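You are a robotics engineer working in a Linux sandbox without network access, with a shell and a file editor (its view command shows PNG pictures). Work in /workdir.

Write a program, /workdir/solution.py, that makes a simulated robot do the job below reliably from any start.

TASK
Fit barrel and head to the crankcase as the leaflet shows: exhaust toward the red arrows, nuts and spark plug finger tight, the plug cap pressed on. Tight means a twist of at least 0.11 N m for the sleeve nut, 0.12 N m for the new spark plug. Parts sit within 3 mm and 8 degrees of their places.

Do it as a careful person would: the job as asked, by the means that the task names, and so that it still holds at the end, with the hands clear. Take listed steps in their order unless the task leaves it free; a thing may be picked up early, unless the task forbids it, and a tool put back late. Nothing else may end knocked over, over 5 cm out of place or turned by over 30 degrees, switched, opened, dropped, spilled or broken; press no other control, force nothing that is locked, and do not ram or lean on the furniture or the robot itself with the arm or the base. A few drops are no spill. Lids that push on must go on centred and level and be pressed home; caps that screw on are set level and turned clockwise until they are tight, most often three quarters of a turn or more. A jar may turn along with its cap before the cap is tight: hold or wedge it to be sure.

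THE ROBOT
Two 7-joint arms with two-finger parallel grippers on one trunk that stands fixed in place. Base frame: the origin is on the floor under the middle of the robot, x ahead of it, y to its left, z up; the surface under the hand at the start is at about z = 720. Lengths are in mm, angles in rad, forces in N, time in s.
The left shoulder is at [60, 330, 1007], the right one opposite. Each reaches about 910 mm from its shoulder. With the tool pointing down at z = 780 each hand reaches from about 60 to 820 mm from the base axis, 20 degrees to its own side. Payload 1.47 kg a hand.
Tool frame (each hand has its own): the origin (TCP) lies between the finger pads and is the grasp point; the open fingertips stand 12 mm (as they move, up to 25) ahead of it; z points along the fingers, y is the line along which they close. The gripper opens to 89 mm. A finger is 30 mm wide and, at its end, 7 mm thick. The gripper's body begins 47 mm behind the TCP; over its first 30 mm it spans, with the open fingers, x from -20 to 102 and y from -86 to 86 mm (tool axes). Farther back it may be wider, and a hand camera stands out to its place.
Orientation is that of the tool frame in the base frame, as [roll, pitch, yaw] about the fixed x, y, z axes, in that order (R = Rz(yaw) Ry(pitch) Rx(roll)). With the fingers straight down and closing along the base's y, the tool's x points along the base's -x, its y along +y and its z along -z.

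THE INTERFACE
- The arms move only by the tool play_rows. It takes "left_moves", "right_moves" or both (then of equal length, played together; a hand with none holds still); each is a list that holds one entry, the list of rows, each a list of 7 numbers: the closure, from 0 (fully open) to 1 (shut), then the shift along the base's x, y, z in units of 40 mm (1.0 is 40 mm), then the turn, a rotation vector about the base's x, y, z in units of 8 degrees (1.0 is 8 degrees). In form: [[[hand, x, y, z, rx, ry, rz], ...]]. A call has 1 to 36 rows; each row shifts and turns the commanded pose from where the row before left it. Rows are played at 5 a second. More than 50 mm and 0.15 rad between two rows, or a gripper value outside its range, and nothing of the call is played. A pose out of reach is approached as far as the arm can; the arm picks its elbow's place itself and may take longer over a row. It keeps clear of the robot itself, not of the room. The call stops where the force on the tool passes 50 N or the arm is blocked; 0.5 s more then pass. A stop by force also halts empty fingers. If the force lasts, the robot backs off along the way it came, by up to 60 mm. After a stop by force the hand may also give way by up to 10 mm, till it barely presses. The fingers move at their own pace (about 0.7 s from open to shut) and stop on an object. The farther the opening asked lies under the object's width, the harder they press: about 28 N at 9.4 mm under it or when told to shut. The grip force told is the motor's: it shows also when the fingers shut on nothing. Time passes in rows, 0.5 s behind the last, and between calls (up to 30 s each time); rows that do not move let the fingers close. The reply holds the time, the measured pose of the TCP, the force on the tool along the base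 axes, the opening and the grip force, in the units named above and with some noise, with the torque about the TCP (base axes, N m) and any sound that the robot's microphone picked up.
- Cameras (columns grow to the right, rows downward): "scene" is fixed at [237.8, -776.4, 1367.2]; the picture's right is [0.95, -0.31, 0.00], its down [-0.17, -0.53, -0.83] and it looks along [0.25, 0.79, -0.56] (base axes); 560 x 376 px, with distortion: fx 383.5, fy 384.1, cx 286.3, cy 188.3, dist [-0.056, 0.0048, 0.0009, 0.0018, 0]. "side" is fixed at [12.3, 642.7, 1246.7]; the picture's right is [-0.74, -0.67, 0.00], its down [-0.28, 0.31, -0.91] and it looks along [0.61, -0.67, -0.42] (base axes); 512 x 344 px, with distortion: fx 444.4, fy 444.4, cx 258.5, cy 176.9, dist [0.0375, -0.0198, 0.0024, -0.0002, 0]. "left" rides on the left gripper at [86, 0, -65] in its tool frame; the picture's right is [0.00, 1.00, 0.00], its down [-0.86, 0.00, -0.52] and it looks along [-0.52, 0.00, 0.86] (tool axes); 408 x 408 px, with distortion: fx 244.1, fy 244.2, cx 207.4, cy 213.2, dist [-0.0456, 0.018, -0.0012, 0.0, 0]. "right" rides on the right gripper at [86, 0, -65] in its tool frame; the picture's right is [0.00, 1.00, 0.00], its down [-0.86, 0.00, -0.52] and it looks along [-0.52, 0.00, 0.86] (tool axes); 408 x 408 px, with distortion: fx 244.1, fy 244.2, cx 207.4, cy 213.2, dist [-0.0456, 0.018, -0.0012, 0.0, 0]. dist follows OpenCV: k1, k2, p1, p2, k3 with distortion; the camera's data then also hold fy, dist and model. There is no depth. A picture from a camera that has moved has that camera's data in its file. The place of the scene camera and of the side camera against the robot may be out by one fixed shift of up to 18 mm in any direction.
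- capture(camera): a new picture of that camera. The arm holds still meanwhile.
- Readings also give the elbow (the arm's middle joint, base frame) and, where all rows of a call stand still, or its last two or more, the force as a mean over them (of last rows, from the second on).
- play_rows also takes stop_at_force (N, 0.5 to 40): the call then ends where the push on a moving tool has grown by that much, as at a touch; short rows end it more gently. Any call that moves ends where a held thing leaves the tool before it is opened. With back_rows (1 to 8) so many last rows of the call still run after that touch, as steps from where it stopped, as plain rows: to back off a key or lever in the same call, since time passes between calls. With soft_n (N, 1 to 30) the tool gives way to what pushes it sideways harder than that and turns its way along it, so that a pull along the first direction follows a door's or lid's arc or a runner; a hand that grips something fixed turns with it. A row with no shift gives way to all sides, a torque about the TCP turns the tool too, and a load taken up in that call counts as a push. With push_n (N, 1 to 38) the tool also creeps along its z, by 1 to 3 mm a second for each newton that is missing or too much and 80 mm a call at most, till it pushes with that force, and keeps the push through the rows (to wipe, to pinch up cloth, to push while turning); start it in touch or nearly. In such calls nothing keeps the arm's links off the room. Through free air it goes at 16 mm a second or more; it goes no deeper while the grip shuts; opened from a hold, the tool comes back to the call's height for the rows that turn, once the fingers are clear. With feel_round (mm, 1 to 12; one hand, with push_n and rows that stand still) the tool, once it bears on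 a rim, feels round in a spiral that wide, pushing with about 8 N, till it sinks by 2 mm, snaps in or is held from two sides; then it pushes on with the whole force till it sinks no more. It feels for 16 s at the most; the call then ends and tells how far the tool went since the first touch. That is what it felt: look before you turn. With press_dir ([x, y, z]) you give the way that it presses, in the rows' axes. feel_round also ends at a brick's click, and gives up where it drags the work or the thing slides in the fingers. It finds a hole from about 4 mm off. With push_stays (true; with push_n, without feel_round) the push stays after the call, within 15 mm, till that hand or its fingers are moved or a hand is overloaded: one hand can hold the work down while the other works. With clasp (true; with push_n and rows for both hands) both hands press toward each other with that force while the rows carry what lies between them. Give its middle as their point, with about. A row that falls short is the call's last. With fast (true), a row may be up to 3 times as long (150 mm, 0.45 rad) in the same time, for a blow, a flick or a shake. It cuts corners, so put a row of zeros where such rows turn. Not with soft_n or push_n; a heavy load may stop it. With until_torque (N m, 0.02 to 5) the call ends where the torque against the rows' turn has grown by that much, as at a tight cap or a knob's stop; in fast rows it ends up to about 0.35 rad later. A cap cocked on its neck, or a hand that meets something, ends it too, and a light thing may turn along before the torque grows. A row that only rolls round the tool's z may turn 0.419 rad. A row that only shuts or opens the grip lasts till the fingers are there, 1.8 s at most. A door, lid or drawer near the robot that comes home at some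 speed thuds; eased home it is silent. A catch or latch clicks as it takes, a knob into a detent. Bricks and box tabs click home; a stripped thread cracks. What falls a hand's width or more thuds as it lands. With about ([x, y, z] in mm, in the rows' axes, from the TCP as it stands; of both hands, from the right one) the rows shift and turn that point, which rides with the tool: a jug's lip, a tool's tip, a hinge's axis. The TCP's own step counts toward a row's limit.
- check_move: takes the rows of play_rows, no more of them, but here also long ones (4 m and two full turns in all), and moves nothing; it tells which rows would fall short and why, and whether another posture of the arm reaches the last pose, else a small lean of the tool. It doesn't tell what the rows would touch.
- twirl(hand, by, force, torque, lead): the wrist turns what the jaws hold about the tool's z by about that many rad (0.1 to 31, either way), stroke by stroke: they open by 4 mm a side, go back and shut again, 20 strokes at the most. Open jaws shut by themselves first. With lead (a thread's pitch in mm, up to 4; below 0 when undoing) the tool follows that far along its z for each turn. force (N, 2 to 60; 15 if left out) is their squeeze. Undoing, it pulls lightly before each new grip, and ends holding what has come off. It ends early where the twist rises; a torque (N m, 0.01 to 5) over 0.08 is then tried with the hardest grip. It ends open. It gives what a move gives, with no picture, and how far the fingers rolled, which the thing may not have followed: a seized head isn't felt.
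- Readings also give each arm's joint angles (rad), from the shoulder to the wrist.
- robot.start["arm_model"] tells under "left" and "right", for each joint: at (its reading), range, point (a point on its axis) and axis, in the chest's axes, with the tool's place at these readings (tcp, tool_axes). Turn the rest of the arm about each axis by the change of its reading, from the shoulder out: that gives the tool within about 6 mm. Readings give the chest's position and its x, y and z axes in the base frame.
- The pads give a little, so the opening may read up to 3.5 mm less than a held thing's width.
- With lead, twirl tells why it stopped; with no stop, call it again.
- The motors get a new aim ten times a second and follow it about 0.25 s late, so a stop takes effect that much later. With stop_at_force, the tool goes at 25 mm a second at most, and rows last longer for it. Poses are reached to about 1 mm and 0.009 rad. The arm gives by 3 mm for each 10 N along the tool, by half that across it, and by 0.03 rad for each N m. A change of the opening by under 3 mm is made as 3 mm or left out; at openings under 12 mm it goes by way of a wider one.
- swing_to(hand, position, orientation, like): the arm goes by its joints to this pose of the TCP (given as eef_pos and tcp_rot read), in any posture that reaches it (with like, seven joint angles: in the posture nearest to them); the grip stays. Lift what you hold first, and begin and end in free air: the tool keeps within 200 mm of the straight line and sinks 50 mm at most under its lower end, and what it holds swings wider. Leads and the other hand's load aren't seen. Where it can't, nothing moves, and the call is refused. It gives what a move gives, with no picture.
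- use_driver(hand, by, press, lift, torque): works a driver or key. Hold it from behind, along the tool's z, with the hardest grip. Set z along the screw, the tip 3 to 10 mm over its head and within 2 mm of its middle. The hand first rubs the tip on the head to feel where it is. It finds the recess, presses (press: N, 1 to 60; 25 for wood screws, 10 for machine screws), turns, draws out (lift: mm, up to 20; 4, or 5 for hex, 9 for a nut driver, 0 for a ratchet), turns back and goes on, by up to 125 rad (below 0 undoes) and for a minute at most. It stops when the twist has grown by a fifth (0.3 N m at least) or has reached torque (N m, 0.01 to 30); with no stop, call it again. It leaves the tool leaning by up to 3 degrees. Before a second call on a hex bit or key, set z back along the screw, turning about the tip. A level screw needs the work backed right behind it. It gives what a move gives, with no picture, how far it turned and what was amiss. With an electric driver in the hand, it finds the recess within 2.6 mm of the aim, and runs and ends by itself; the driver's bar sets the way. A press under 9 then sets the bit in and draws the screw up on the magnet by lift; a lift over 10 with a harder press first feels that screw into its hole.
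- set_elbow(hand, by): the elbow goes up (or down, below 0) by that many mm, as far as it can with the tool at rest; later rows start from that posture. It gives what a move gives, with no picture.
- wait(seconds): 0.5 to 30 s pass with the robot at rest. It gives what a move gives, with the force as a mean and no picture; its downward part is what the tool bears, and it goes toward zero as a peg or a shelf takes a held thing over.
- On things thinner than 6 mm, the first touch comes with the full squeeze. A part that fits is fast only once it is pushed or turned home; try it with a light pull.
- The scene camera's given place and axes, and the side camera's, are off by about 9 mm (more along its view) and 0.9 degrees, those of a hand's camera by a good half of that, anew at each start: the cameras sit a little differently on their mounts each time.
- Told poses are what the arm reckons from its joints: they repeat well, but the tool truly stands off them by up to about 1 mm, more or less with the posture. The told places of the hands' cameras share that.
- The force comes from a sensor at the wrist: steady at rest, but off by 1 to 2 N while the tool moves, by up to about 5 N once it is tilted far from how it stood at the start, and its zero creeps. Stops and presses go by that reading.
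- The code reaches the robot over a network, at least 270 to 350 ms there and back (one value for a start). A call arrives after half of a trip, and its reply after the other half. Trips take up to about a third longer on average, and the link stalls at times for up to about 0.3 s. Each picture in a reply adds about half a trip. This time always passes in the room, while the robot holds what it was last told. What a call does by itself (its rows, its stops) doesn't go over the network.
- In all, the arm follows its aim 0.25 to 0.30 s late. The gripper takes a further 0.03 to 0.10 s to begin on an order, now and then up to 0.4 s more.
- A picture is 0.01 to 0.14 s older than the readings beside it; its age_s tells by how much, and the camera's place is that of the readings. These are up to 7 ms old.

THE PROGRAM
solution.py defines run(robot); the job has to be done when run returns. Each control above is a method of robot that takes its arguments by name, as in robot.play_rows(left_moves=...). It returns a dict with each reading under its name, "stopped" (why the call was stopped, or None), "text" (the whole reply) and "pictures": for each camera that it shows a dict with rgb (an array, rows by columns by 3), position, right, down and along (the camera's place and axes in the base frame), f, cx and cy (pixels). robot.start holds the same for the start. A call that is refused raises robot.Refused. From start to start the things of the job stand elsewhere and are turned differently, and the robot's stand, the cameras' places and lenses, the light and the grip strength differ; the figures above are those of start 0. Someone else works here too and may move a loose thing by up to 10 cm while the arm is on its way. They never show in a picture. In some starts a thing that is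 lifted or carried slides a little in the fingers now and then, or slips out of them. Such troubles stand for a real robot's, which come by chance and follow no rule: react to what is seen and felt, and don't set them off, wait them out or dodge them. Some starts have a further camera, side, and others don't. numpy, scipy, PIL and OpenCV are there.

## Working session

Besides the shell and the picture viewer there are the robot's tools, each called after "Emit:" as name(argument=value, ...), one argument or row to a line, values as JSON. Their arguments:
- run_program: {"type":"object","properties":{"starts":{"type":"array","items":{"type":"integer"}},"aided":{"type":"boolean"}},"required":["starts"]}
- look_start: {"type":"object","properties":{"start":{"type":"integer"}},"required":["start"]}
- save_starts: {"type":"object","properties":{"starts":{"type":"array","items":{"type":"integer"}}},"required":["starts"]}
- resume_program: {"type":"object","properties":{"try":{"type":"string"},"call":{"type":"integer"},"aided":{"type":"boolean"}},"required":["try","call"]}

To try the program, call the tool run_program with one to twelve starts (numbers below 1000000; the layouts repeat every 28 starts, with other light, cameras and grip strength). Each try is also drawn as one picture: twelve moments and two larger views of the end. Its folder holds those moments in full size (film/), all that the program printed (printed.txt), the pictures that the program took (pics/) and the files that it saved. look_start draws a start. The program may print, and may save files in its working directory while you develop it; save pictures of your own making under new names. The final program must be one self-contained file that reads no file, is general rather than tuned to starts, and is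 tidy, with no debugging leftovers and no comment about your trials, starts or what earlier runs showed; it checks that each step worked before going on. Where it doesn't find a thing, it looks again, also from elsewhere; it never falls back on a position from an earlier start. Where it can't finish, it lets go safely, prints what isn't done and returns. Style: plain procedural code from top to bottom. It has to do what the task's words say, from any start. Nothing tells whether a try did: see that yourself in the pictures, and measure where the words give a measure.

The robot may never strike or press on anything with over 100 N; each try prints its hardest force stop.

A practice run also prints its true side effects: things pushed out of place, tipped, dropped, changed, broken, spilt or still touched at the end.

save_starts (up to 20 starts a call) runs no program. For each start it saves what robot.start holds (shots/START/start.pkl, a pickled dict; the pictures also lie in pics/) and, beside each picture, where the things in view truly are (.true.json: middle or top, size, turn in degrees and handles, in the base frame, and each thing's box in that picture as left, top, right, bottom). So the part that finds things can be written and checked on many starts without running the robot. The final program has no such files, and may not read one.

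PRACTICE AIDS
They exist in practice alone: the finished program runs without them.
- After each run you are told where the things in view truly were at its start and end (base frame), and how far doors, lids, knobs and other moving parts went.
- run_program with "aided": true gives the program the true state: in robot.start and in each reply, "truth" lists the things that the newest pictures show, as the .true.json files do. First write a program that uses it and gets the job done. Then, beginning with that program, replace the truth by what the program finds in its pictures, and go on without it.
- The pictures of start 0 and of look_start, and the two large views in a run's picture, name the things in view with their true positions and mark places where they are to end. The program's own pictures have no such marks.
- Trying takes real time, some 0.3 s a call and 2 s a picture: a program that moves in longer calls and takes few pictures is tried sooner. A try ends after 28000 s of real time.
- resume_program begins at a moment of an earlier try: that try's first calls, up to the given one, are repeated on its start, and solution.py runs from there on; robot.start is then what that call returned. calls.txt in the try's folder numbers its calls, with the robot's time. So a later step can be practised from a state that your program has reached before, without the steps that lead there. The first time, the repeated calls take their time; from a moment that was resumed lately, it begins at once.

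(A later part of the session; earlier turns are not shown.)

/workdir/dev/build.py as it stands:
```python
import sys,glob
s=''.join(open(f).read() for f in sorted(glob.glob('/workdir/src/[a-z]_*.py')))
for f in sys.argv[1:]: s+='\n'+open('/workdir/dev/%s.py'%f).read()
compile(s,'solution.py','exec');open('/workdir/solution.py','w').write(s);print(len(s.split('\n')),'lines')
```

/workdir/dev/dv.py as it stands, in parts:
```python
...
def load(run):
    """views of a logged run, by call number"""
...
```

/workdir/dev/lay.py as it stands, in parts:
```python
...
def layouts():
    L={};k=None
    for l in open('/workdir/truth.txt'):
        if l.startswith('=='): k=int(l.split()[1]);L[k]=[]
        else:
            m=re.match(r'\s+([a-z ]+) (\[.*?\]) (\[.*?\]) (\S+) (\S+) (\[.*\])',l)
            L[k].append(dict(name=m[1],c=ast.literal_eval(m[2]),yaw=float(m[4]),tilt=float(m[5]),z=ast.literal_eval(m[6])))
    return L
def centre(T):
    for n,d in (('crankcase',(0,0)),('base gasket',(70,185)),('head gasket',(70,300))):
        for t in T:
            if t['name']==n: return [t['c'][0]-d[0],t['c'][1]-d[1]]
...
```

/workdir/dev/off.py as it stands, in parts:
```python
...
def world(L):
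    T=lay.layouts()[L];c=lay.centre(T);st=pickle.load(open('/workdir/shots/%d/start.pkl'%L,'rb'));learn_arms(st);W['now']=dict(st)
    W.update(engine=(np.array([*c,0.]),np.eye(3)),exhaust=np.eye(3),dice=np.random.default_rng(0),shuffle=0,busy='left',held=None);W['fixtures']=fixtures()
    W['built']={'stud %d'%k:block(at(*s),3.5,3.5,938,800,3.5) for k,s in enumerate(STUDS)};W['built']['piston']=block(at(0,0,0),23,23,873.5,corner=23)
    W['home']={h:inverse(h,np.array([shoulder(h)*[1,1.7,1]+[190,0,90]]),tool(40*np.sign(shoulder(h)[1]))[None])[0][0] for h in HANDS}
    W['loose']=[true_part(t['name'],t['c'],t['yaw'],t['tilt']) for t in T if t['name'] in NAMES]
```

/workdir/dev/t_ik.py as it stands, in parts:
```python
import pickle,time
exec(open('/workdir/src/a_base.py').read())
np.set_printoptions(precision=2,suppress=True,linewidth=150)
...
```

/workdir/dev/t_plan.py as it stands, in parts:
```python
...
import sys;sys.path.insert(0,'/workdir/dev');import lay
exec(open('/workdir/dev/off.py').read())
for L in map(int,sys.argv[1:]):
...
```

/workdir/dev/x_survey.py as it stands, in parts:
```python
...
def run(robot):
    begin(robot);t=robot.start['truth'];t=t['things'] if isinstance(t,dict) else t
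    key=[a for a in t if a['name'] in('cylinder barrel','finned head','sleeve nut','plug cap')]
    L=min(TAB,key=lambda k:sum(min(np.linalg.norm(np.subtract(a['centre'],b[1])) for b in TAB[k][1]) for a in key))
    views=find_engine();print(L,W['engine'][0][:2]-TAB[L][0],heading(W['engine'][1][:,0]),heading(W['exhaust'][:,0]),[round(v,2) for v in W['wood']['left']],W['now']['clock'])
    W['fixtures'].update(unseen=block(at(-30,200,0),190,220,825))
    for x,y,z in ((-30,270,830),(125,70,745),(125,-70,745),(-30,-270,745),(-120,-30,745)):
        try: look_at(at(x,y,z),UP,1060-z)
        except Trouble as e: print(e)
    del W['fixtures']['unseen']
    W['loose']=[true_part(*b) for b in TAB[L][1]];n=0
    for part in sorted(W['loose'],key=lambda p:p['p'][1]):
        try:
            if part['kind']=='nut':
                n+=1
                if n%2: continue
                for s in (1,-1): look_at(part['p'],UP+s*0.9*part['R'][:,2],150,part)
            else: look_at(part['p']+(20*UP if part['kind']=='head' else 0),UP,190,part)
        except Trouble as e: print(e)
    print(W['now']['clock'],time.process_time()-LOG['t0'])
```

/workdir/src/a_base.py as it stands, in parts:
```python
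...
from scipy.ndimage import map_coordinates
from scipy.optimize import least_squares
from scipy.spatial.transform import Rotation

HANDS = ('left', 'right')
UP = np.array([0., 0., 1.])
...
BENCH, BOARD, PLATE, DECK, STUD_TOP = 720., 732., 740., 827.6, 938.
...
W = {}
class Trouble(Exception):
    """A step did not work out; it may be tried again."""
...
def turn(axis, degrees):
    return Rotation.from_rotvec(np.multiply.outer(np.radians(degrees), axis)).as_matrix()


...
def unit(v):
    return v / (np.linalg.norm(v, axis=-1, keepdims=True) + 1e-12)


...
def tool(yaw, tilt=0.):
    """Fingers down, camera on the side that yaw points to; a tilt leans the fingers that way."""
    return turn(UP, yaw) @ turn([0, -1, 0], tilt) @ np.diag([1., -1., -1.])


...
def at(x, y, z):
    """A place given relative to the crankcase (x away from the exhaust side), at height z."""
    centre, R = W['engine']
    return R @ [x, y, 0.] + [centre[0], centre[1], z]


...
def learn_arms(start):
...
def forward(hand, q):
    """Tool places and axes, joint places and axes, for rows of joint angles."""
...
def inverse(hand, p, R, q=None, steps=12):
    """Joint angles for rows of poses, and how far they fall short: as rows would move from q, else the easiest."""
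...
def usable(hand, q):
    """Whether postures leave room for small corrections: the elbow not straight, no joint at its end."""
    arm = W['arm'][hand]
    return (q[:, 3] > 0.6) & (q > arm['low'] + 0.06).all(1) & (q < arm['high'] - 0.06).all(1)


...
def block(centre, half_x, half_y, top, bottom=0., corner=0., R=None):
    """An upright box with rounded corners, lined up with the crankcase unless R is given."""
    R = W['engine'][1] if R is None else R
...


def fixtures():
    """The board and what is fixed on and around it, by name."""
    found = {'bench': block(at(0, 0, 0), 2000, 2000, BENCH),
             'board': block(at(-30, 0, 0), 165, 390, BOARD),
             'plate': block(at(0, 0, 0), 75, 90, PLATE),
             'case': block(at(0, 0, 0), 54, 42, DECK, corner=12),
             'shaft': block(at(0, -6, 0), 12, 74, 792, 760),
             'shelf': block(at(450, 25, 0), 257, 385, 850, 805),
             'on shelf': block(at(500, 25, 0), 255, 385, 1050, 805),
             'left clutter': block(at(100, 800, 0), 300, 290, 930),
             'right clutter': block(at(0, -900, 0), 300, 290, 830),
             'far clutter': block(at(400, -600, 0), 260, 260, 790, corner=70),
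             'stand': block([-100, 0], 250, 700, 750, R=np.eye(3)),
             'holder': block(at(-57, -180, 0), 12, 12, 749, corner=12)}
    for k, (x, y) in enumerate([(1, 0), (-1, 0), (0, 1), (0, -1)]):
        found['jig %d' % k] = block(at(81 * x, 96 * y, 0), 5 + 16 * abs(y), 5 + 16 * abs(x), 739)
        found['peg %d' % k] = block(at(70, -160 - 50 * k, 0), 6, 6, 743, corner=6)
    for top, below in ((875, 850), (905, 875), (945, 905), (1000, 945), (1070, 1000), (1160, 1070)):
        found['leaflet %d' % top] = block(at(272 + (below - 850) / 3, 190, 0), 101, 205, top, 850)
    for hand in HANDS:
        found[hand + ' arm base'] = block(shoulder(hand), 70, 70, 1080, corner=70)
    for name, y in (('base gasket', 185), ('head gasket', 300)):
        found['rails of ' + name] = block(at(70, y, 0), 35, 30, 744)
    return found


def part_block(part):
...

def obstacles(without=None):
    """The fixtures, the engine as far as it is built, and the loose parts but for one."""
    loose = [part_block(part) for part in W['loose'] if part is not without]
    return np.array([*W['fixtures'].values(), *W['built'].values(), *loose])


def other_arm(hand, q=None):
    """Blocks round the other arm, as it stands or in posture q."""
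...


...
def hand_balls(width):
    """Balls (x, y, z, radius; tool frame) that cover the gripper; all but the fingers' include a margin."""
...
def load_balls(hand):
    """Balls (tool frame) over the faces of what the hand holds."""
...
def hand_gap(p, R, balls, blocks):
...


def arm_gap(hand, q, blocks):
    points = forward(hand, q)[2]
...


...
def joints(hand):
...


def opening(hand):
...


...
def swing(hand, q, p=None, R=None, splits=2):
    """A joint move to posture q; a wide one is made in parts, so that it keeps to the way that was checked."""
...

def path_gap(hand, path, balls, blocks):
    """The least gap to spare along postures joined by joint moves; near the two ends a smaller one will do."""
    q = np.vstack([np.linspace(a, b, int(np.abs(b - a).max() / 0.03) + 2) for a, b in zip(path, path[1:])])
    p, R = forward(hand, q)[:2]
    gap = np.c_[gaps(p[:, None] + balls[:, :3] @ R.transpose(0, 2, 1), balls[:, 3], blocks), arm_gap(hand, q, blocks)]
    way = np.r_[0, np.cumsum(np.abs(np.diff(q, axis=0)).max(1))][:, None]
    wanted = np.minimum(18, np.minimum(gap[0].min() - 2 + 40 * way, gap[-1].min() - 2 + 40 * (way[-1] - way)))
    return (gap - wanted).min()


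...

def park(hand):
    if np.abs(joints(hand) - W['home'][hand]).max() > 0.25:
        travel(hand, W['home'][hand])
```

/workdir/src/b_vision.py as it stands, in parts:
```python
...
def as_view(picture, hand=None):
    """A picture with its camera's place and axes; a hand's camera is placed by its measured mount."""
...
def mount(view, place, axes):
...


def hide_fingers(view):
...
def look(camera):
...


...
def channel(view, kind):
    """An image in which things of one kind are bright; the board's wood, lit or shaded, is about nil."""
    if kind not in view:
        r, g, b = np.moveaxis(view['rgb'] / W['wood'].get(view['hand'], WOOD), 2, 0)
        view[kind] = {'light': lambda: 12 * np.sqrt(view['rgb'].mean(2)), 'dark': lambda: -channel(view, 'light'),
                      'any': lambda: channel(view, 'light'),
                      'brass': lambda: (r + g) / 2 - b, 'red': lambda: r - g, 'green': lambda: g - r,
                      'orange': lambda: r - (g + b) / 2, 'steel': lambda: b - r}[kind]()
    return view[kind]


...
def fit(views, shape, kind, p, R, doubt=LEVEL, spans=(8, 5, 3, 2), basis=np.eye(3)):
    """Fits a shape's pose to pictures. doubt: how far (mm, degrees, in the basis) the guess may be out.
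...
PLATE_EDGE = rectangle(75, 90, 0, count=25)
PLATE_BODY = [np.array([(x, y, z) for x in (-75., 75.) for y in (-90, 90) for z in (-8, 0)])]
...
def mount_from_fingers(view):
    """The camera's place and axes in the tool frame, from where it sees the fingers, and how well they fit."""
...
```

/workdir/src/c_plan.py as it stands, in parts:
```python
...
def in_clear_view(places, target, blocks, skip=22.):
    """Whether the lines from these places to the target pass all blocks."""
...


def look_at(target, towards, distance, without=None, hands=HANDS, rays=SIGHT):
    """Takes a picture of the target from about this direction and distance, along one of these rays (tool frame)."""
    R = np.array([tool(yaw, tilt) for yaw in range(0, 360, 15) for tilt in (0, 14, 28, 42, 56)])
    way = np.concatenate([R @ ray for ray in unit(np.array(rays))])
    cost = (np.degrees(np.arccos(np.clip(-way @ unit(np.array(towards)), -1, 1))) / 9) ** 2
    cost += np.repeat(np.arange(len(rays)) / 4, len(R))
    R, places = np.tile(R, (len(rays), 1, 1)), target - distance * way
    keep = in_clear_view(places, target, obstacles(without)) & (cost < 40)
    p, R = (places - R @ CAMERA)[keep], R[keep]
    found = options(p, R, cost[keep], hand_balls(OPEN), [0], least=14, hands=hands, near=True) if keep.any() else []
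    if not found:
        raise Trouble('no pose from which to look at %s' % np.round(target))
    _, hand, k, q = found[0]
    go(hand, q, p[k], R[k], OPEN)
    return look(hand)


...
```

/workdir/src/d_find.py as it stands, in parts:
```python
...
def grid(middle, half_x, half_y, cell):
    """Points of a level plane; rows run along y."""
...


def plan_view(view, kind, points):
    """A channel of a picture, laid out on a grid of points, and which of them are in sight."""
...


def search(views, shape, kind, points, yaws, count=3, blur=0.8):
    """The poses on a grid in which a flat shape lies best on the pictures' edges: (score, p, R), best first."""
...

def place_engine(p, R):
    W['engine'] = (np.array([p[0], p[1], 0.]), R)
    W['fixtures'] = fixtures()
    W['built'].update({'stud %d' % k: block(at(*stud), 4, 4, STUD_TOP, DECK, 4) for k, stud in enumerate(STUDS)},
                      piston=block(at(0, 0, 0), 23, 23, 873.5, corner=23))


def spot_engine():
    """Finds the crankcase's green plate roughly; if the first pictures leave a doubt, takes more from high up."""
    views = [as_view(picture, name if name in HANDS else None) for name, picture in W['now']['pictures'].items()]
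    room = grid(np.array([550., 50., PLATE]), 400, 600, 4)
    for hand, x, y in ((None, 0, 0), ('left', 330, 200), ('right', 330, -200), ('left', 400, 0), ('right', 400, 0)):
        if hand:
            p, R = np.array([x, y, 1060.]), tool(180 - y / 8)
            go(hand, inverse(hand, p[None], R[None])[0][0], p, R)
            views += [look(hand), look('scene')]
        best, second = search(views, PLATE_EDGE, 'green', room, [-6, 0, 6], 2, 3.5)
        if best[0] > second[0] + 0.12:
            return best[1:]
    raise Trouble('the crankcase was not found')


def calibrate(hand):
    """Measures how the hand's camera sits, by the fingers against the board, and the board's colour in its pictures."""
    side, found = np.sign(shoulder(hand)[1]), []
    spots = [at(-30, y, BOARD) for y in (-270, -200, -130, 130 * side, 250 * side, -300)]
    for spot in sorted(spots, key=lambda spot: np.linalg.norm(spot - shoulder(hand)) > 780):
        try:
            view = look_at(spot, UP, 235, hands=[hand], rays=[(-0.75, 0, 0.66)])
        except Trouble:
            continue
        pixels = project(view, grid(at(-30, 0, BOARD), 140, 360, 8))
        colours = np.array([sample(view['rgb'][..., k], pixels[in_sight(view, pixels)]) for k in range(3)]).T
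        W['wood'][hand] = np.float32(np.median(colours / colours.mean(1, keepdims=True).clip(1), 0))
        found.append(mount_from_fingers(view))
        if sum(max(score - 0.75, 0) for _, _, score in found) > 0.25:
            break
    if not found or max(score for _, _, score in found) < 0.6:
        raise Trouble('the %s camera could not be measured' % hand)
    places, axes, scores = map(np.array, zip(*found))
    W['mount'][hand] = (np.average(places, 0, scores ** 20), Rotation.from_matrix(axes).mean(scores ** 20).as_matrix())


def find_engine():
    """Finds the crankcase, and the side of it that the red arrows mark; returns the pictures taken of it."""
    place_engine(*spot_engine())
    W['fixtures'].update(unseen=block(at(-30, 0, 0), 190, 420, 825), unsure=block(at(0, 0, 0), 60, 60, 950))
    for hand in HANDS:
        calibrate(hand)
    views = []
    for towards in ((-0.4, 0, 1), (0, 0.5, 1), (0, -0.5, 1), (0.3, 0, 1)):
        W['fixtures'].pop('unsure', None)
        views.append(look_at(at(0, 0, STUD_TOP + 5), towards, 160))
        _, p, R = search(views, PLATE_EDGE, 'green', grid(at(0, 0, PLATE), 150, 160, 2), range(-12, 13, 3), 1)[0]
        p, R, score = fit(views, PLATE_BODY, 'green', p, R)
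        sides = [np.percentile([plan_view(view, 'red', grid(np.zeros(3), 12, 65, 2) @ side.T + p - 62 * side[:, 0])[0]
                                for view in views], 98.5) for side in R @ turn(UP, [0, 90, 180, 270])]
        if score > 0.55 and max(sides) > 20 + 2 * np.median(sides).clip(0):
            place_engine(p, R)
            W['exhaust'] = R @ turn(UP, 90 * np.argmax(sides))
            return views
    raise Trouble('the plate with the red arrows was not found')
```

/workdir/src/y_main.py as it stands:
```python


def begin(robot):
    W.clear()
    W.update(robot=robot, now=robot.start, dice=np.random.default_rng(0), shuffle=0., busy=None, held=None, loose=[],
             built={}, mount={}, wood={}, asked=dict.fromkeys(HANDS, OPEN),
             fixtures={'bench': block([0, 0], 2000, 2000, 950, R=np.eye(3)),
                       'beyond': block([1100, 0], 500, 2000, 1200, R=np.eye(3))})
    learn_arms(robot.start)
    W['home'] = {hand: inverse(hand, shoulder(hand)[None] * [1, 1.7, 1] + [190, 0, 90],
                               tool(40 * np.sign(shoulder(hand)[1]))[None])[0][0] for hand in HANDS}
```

View /tmp/a.png

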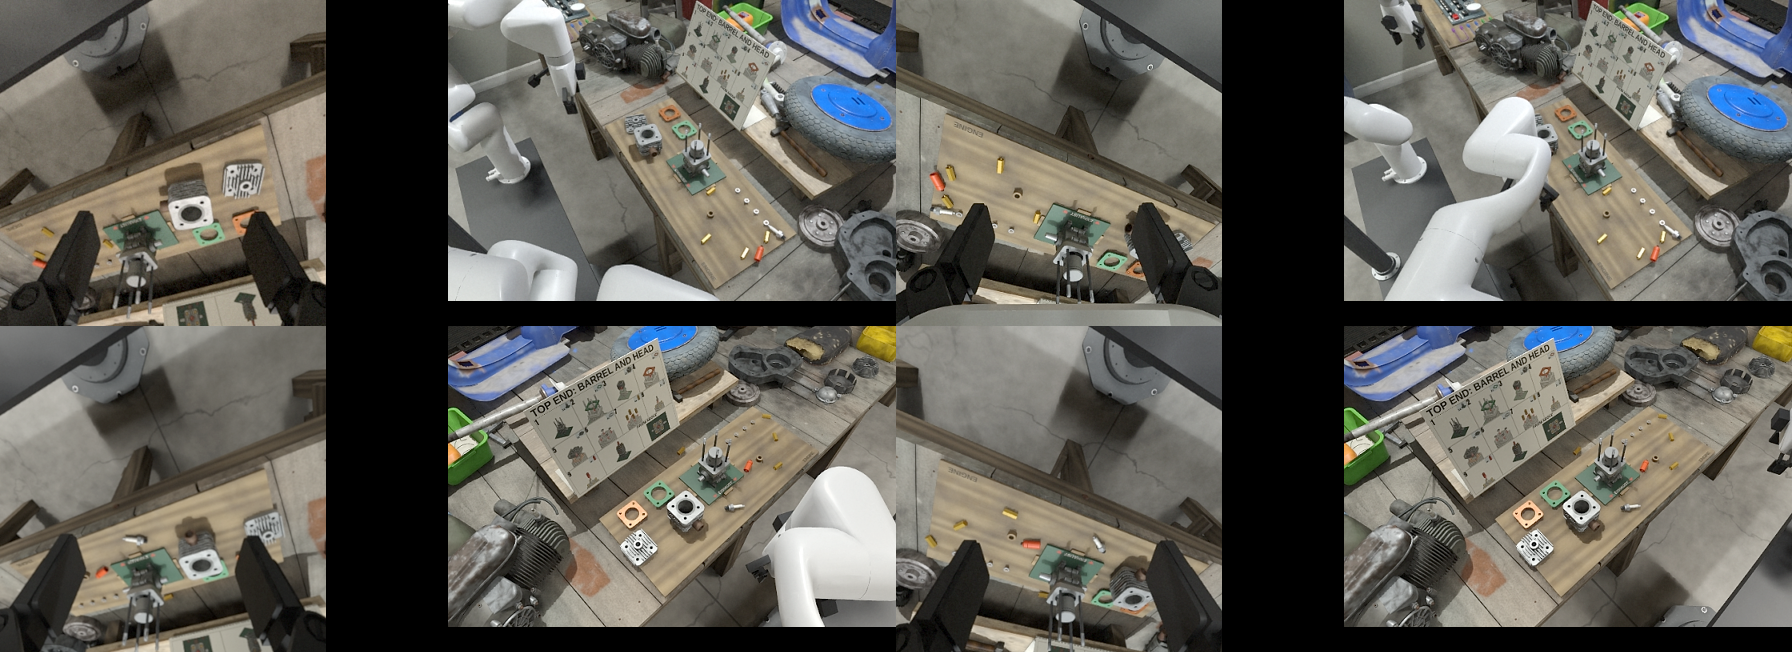

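```bash
cd /workdir; python - <<'E'
s=open('/workdir/src/b_vision.py').read()
s=s.replace("'green': lambda: g - r,","'green': lambda: 1.3 * g - r - 0.3 * b,")
open('/workdir/src/b_vision.py','w').write(s)
s=open('/workdir/src/d_find.py').read()
a=s.index("def spot_engine():");b=s.index("def calibrate(")
s=s[:a]+'''def spot_engine():
    """Finds the crankcase's green plate roughly; while the pictures leave a doubt, takes more from high up."""
    views = [as_view(picture, name if name in HANDS else None) for name, picture in W['now']['pictures'].items()]
    room, votes = grid(np.array([550., 50., PLATE]), 400, 600, 4), []
    for hand, x, y in ((None, 0, 0), ('left', 400, 100), ('right', 400, -100), ('left', 330, 300), ('right', 330, 0)):
        if hand:
            p, R = np.array([x, y, 1060.]), tool(180 - y / 8)
            go(hand, inverse(hand, p[None], R[None])[0][0], p, R)
            views = [look(hand)]
        votes += [(max(score - 0.3, 1e-3) * (2 if view['hand'] else 1), p)
                  for view in views for score, p, _ in search([view], PLATE_EDGE, 'green', room, [-5, 0, 5], 2, 2.5)]
        weights, places = map(np.array, zip(*votes))
        agree = np.linalg.norm(places[:, None] - places, axis=2) < 55
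        support = agree @ weights
        best = agree[support.argmax()]
        if support.max() > 0.4 + 1.5 * support[~best].max(initial=0):
            return np.average(places[best], 0, weights[best]), np.eye(3)
    raise Trouble('the crankcase was not found')


'''+s[b:]
s=s.replace("W['fixtures'].update(unseen=block(at(-30, 0, 0), 190, 420, 825), unsure=block(at(0, 0, 0), 60, 60, 950))","W['unseen'] = [block(at(-30, 0, 0), 190, 420, 825), block(at(0, 0, 0), 60, 60, 950)]")
s=s.replace("        W['fixtures'].pop('unsure', None)\n","")
s=s.replace("            place_engine(p, R)\n            W['exhaust']","            place_engine(p, R)\n            W['unseen'] = [block(at(-30, 240, 0), 190, 180, 825)]\n            W['exhaust']")
open('/workdir/src/d_find.py','w').write(s)
s=open('/workdir/src/a_base.py').read()
s=s.replace('''def obstacles(without=None):
    """The fixtures, the engine as far as it is built, and the loose parts but for one."""
    loose = [part_block(part) for part in W['loose'] if part is not without]
    return np.array([*W['fixtures'].values(), *W['built'].values(), *loose])''','''def obstacles(without=None, unseen=True):
    """The fixtures, the engine as far as it is built, the loose parts but for one, and room not yet looked into."""
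    loose = [part_block(part) for part in W['loose'] if part is not without]
    return np.array([*W['fixtures'].values(), *W['built'].values(), *loose, *W['unseen'] * unseen])''')
s=s.replace("block(at(272 + (below - 850) / 3, 190, 0), 101, 205, top, 850)","block(at(W['leaflet'] + 100 + (below - 850) / 3, 195, 0), 100, 217, top, 850)")
open('/workdir/src/a_base.py','w').write(s)
s=open('/workdir/src/c_plan.py').read()
s=s.replace("in_clear_view(places, target, obstacles(without))","in_clear_view(places, target, obstacles(without, False))")
open('/workdir/src/c_plan.py','w').write(s)
s=open('/workdir/src/y_main.py').read()
s=s.replace("built={}, mount={}","unseen=[], leaflet=160., built={}, mount={}")
open('/workdir/src/y_main.py','w').write(s)
s=open('/workdir/dev/off.py').read()
s=s.replace("held=None)","held=None,unseen=[],leaflet={1:179,2:179,3:179,8:179,9:179,10:172,14:179,16:179,24:179,21:168}.get(L,162))")
open('/workdir/dev/off.py','w').write(s)
s=open('/workdir/dev/x_survey.py').read()
s=s.replace("    W['fixtures'].update(unseen=block(at(-30,200,0),190,220,825))\n","").replace("del W['fixtures']['unseen']","W['unseen']=[]")
open('/workdir/dev/x_survey.py','w').write(s)
E
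cat > dev/t_rough.py <<'E'
exec(open('/workdir/dev/dv.py').read())
import sys;sys.path.insert(0,'/workdir/dev');import lay
L=lay.layouts()
def go(*a): raise Trouble('more')
for s in sorted(map(int,os.listdir('/workdir/shots'))):
  for side in (0,1):
    st=pickle.load(open('/workdir/shots/%d/start.pkl'%s,'rb'));W['now']=st;learn_arms(st)
    if not side: st['pictures'].pop('side',0)
    try: print(s,int(np.linalg.norm(spot_engine()[0][:2]-lay.centre(L[s%28]))),end=' | ')
    except Trouble as e: print(s,e,end=' | ')
E
python dev/t_rough.py
cat > dev/mock.py <<'E'
"""kinematic stand-in for the robot: moves as told, pictures are blank"""
import numpy as np,pickle
class Mock:
    class Refused(Exception): pass
    def __init__(s,G,start):
        s.G=G;s.start=pickle.load(open('/workdir/shots/%d/start.pkl'%start,'rb'));s.r=dict(s.start);s.r['stopped']=None;s.r['text']='';s.n=0
    def put(s,h,q,p,R):
        s.r=dict(s.r);s.r[h+'_joint angles']=q.tolist();s.r[h+'_eef_pos']=p.tolist();s.r[h+'_tcp_rot']=s.G['Rotation'].from_matrix(R).as_euler('xyz').tolist();s.r['clock']+=2
    def swing_to(s,hand,position,orientation,like):
        G=s.G;p=np.array(position);R=G['Rotation'].from_euler('xyz',orientation).as_matrix();q,e=G['inverse'](hand,p[None],R[None],np.array(like),30)
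        if e[0]>2: raise s.Refused('reach')
        s.put(hand,q[0],p,R);return s.r
    def play_rows(s,left_moves=None,right_moves=None,**k):
        G=s.G;h='left' if left_moves else 'right';rows=np.array((left_moves or right_moves)[0]);p,R=G['pose'](h);q=G['joints'](h)
        for r in rows:
            roll=np.linalg.norm(np.cross(r[4:],R[:,2]))<.02
            if np.linalg.norm(r[1:4])>1.25 or np.radians(8*np.linalg.norm(r[4:]))>(.419 if roll else .15): raise s.Refused('row too long')
            p=p+40*r[1:4];R=G['Rotation'].from_rotvec(np.radians(8*r[4:])).as_matrix()@R;q,e=G['inverse'](h,p[None],R[None],q,30);q=q[0]
            if e[0]>2: print('mock: short by',e[0])
        s.put(h,q,p,R);s.r[h+'_gripper_width']=max(88.8*(1-rows[-1,0]),s.width(h));s.r[h+'_grip_force']=25*(s.width(h)>88.8*(1-rows[-1,0]));return s.r
    def width(s,h): return 0
    def wait(s,seconds): return s.r
    def capture(s,camera): return dict(s.r,pictures={camera:s.start['pictures'][camera]})
E
cat > /tmp/m.py <<'E'
import sys,os;sys.path.insert(0,'/workdir/dev');import mock,lay,numpy as np
os.chdir('/tmp');G={};exec(open('/workdir/solution.py').read(),G);L=lay.layouts()
for s in map(int,sys.argv[1:]):
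    r=mock.Mock(G,s);c=np.array([*lay.centre(L[s%28]),740.]);r.start['truth']=[dict(name=t['name'],centre=t['c']) for t in L[s%28]]
    G['mount_from_fingers']=lambda v:(G['CAMERA'],np.array([[0,1,0],[-.86,0,-.52],[-.52,0,.86]]).T,.95)
    G['spot_engine']=lambda:(c+[10,-10,0],np.eye(3));G['fit']=lambda v,s,k,p,R,*a:(c,np.eye(3),.9);G['plan_view']=lambda v,k,pts:(50.*(pts[...,0]<c[0]-70)*(abs(pts[...,1]-c[1]).min()<1)*(np.ptp(pts[...,1])>100),pts[...,0]>0)
    G['search']=lambda *a:[(1,c,np.eye(3))]
    G['run'](r)
E
python dev/build.py wrap x_survey; python /tmp/m.py 1 3 4 9 27 2>&1 | tail -30
```

```text
0 1 | 0 1 | 1 3 | 1 8 | 2 5 | 2 7 | 3 6 | 3 8 | 4 16 | 4 14 | 5 3 | 5 3 | 6 3 | 6 5 | 7 8 | 7 4 | 8 7 | 8 8 | 9 5 | 9 5 | 10 3 | 10 3 | 11 more | 11 3 | 12 3 | 12 5 | 13 9 | 13 5 | 14 4 | 14 5 | 15 more | 15 more | 16 6 | 16 4 | 17 more | 17 6 | 18 10 | 18 9 | 19 2 | 19 0 | 20 6 | 20 5 | 21 more | 21 2 | 22 9 | 22 7 | 23 11 | 23 5 | 24 6 | 24 0 | 25 6 | 25 9 | 26 6 | 26 6 | 27 6 | 27 7 | 28 8 | 28 9 | 29 7 | 29 5 | 31 more | 31 more | 56 10 | 56 10 | 57 0 | 57 1 | 59 5 | 59 1 | 1000 6 | 1000 5 | 1001 7 | 1001 9 | 1150 lines
Traceback (most recent call last):
  File "/tmp/m.py", line 8, in <module>
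    G['run'](r)
    ~~~~~~~~^^^
  File "<string>", line 1135, in run
  File "<string>", line 1051, in find_engine
Trouble: the plate with the red arrows was not found
```

```bash
cd /workdir; sed -i 's/.min()<1)/.min()<2)/' /tmp/m.py; python /tmp/m.py 1 3 4 9 27 2>&1 | tail -30; cat > /tmp/v.py <<'E'
exec(open('/workdir/dev/ex.py').read())
import sys;sys.path.insert(0,'/workdir/dev');import lay
L=lay.layouts()
for r in ('016_start2','016_start8','016_start12','016_start19','015_start6','015_start11','015_start0'):
    V=views(r);c=np.array([*lay.centre(L[int(r[9:])]),0.]);W['engine']=(c,np.eye(3));h='left';pl,ax,sc=mount_from_fingers(V[h+' f88']);out=[]
    for n,v in V.items():
        if n.startswith(h+' c'):
            mount(v,pl,ax);hide_fingers(v);vs=[v]
            _, p, R = search(vs, PLATE_EDGE, 'green', grid(at(0, 0, PLATE), 150, 160, 2), range(-12, 13, 3), 1)[0]
            p, R, score = fit(vs, PLATE_BODY, 'green', p, R)
            sides = [np.percentile([plan_view(view, 'red', grid(np.zeros(3), 12, 65, 2) @ side.T + p - 62 * side[:, 0])[0] for view in vs], 98.5) for side in R @ turn(UP, [0, 90, 180, 270])]
            out.append('%s %.2f %s'%((p-c)[:2].round(1),score,np.round(sides).astype(int)))
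    print(r,' | '.join(out))
E
python /tmp/v.py
```

```text
1 [0. 0.] 0.0 0.0 [np.float32(1.2), np.float32(1.02), np.float32(0.78)] 28.0
no free way for the left arm
72.0 4.62965795
3 [0. 0.] 0.0 0.0 [np.float32(1.21), np.float32(1.01), np.float32(0.78)] 32.0
no pose from which to look at [857. -29. 727.]
68.0 7.096015878
4 [0. 0.] 0.0 0.0 [np.float32(1.17), np.float32(1.02), np.float32(0.81)] 32.0
76.0 9.663140155999999
9 [0. 0.] 0.0 0.0 [np.float32(1.21), np.float32(1.03), np.float32(0.75)] 26.0
no pose from which to look at [640. -74. 727.]
50.0 12.545501187
27 [0. 0.] 0.0 0.0 [np.float32(1.13), np.float32(1.05), np.float32(0.81)] 26.0
64.0 15.227757899
016_start2 [0.3 1.2] 0.94 [51 -2 -2 -1] | [-0.6  1. ] 0.88 [ 51  -1 -12  -1] | [ 0.  -1.1] 0.92 [ -3 -10 -23  -7] | [0.6 0.1] 0.82 [ 55   7 -10 -10]
016_start8 [-0.4 -0.7] 0.90 [54 -7 -3 -3] | [ 0.7 -0.5] 0.87 [ 52 -12 -21  -3] | [-0.9  0.4] 0.88 [ 28  -9 -29  -9] | [-0.2 -0.3] 0.81 [ 23   0  -9 -17]
016_start12 [-1.5 -0. ] 0.92 [83  1  1  4] | [-0.6 -1.4] 0.87 [70 -5 -7  4] | [ 1.7 -0.5] 0.81 [ 21  -4 -19   0] | [0.5 1.1] 0.82 [50  6 -4 -6]
016_start19 [-0.6  0.3] 0.93 [59 -4 -1 -1] | [-0.5 -0.5] 0.87 [ 61  -8 -10   0] | [ 0.5 -0. ] 0.94 [ -7 -11 -28  -8] | [0.5 0.6] 0.88 [ 60   1 -11 -13]
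015_start6 [-0.7 -0.1] 0.80 [82 -6 -3 -1] | [-0.  -0.3] 0.71 [50 -6 -1  2] | [-0.3 -0. ] 0.69 [ 44  -4 -26  -5] | [-0.3  0.3] 0.76 [ 45  -6 -28  -5] | [-0.7 -0.2] 0.81 [ 49  -1 -22  -8]
015_start11 [-2.7  2.7] 0.77 [71 -5 -4 -2] | [ 2.1 -0. ] 0.70 [ 50  -1  -4 -11]
015_start0 [0.6 1.1] 0.84 [ 63 -11 -11  -6] | [-0.6  1.5] 0.78 [47 -9 -6 -3] | [-0.5 -0.3] 0.81 [ 43 -12 -34  -9] | [ 0.4 -0.4] 0.79 [ 36 -10 -33 -11] | [ 1.4 -0.5] 0.78 [ 36  -6 -17 -15]
```

```bash
cd /workdir; python - <<'E'
s=open('/workdir/src/a_base.py').read()
a=s.index("def path_gap(");b=s.index("def park(")
s=s[:a]+'''def posture_gaps(hand, q, balls, blocks):
    return np.minimum(hand_gap(*forward(hand, q)[:2], balls, blocks), arm_gap(hand, q, blocks))


def free_way(hand, a, b, balls, blocks):
    """Whether a joint move keeps its distance from all blocks; near its two ends a smaller one will do."""
    length = np.abs(b - a).max()
    way = np.linspace(0, 1, int(length / 0.03) + 4)
    gap = posture_gaps(hand, a + np.outer(way, b - a), balls, blocks)
    return np.all(gap >= np.minimum(18, np.minimum(gap[0] + 40 * length * way, gap[-1] + 40 * length * (1 - way)) - 2))


def travel(hand, q, p=None, R=None):
    """Takes the arm to posture q (that of pose p, R), by the shortest free way over postures drawn by lot."""
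    start, blocks, dice = joints(hand), np.vstack([obstacles(), other_arm(hand)]), W['dice']
    balls = np.vstack([hand_balls(max(opening(hand), 12)), load_balls(hand)])
    if free_way(hand, start, q, balls, blocks):
        return swing(hand, q, p, R)
    seeds = np.linspace(start, q, 5)[dice.choice(5, 150, p=[0.3, 0.1, 0.2, 0.1, 0.3])]
    places, axes = forward(hand, seeds)[:2]
    away = dice.random((150, 1)) * UP - dice.random((150, 1)) * axes[:, :, 2] + dice.normal(0, 0.35, (150, 3))
    places += unit(away) * dice.uniform(4, 17, (150, 1)) ** 2
    places[:, 2] = np.minimum(places[:, 2], 1170)
    stops = np.vstack([W['home'][hand], inverse(hand, places, axes, seeds, 15)[0]])
    stops = np.vstack([start, q, stops[usable(hand, stops) & (posture_gaps(hand, stops, balls, blocks) > 8)]])
    lengths, checked = np.abs(stops[:, None] - stops).max(2) + 0.7, set()
    while len(checked) < 500:
        before, way = dijkstra(lengths, indices=1, return_predecessors=True)[1], [0]
        if before[0] < 0:
            break
        while way[-1] != 1:
            way.append(before[way[-1]])
        for a, b in sorted(set(zip(way, way[1:])) - checked, key=min):
            checked |= {(a, b)}
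            if not free_way(hand, stops[a], stops[b], balls, blocks):
                lengths[a, b] = lengths[b, a] = np.inf
                break
        else:
            for stop in way[1:-1]:
                swing(hand, stops[stop])
            return swing(hand, q, p, R)
    raise Trouble('no free way for the %s arm' % hand)


'''+s[b:]
s=s.replace("from scipy.optimize import least_squares\n","from scipy.sparse.csgraph import dijkstra\n")
open('/workdir/src/a_base.py','w').write(s)
s=open('/workdir/src/d_find.py').read()
a=s.index("        sides = [np.percentile");b=s.index("            place_engine(p, R)\n            W['unseen']")
s=s[:a]+'''        sides = [min(np.percentile([plan_view(view, 'red', p + grid([-62, y, 0], 12, 16, 1.5) @ side.T)[0]
                                    for view in views], 97) for y in (-50, 50))
                 for side in R @ turn(UP, [0, 90, 180, 270])]
        if score > 0.55 and max(sides) > 15 + 2 * np.median(sides).clip(0):
'''+s[b:]
open('/workdir/src/d_find.py','w').write(s)
s=open('/tmp/v.py').read()
a=s.index("            sides = [");b=s.index("            out.append")
s=s[:a]+"            sides = [min(np.percentile([plan_view(view, 'red', p + grid([-62, y, 0], 12, 16, 1.5) @ side.T)[0] for view in vs], 97) for y in (-50, 50)) for side in R @ turn(UP, [0, 90, 180, 270])]\n"+s[b:]
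open('/tmp/v.py','w').write(s)
s=open('/tmp/m.py').read()
s=s.replace("*(abs(pts[...,1]-c[1]).min()<2)*(np.ptp(pts[...,1])>100)","*(abs(pts[...,1]-c[1])<55)")
open('/tmp/m.py','w').write(s)
E
python /tmp/v.py | sed 's/\[[^]]*\] 0\.[0-9]*//g'; python dev/build.py wrap x_survey;python /tmp/m.py 1 3 4 9 27 2>&1 | tail -30
```

```text
016_start2  [ 46 -18  -5  -4] |  [ 43 -27 -12  -6] |  [ -5 -11 -24 -12] |  [ 55  -8 -12 -34]
016_start8  [ 48 -28  -6  -4] |  [ 46 -28 -31 -10] |  [ 17 -10 -30 -12] |  [-20  -8 -11 -36]
016_start12  [ 75 -15  -2   0] |  [ 65 -18 -15   1] |  [ 18  -4 -20  -3] |  [ 38  -2  -4 -24]
016_start19  [ 51 -12  -4  -3] |  [ 54 -29 -11  -5] |  [ -8 -18 -29 -11] |  [ 48  -5 -22 -32]
015_start6  [ 78 -30 -21 -13] |  [ 34 -28 -24  -6] |  [ -5 -31 -27 -31] |  [-18 -32 -28 -32] |  [  2  -3 -24 -30]
015_start11  [ 68 -30 -31 -14] |  [ 32  -3 -25 -32]
015_start0  [ 60 -37 -44 -24] |  [ 39 -40 -34 -11] |  [-16 -38 -35 -39] |  [-32 -36 -34 -37] |  [ -2  -7 -32 -37]
1162 lines
1 [0. 0.] 0.0 0.0 [np.float32(1.2), np.float32(1.02), np.float32(0.78)] 28.0
80.0 5.1117535279999995
3 [0. 0.] 0.0 0.0 [np.float32(1.21), np.float32(1.01), np.float32(0.78)] 22.0
no pose from which to look at [857. -29. 727.]
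56.0 8.129444096
4 [0. 0.] 0.0 0.0 [np.float32(1.17), np.float32(1.02), np.float32(0.81)] 22.0
58.0 11.340851733
9 [0. 0.] 0.0 0.0 [np.float32(1.21), np.float32(1.03), np.float32(0.75)] 22.0
no pose from which to look at [640. -74. 727.]
46.0 14.581313711
27 [0. 0.] 0.0 0.0 [np.float32(1.13), np.float32(1.05), np.float32(0.81)] 24.0
56.0 18.053798088
```

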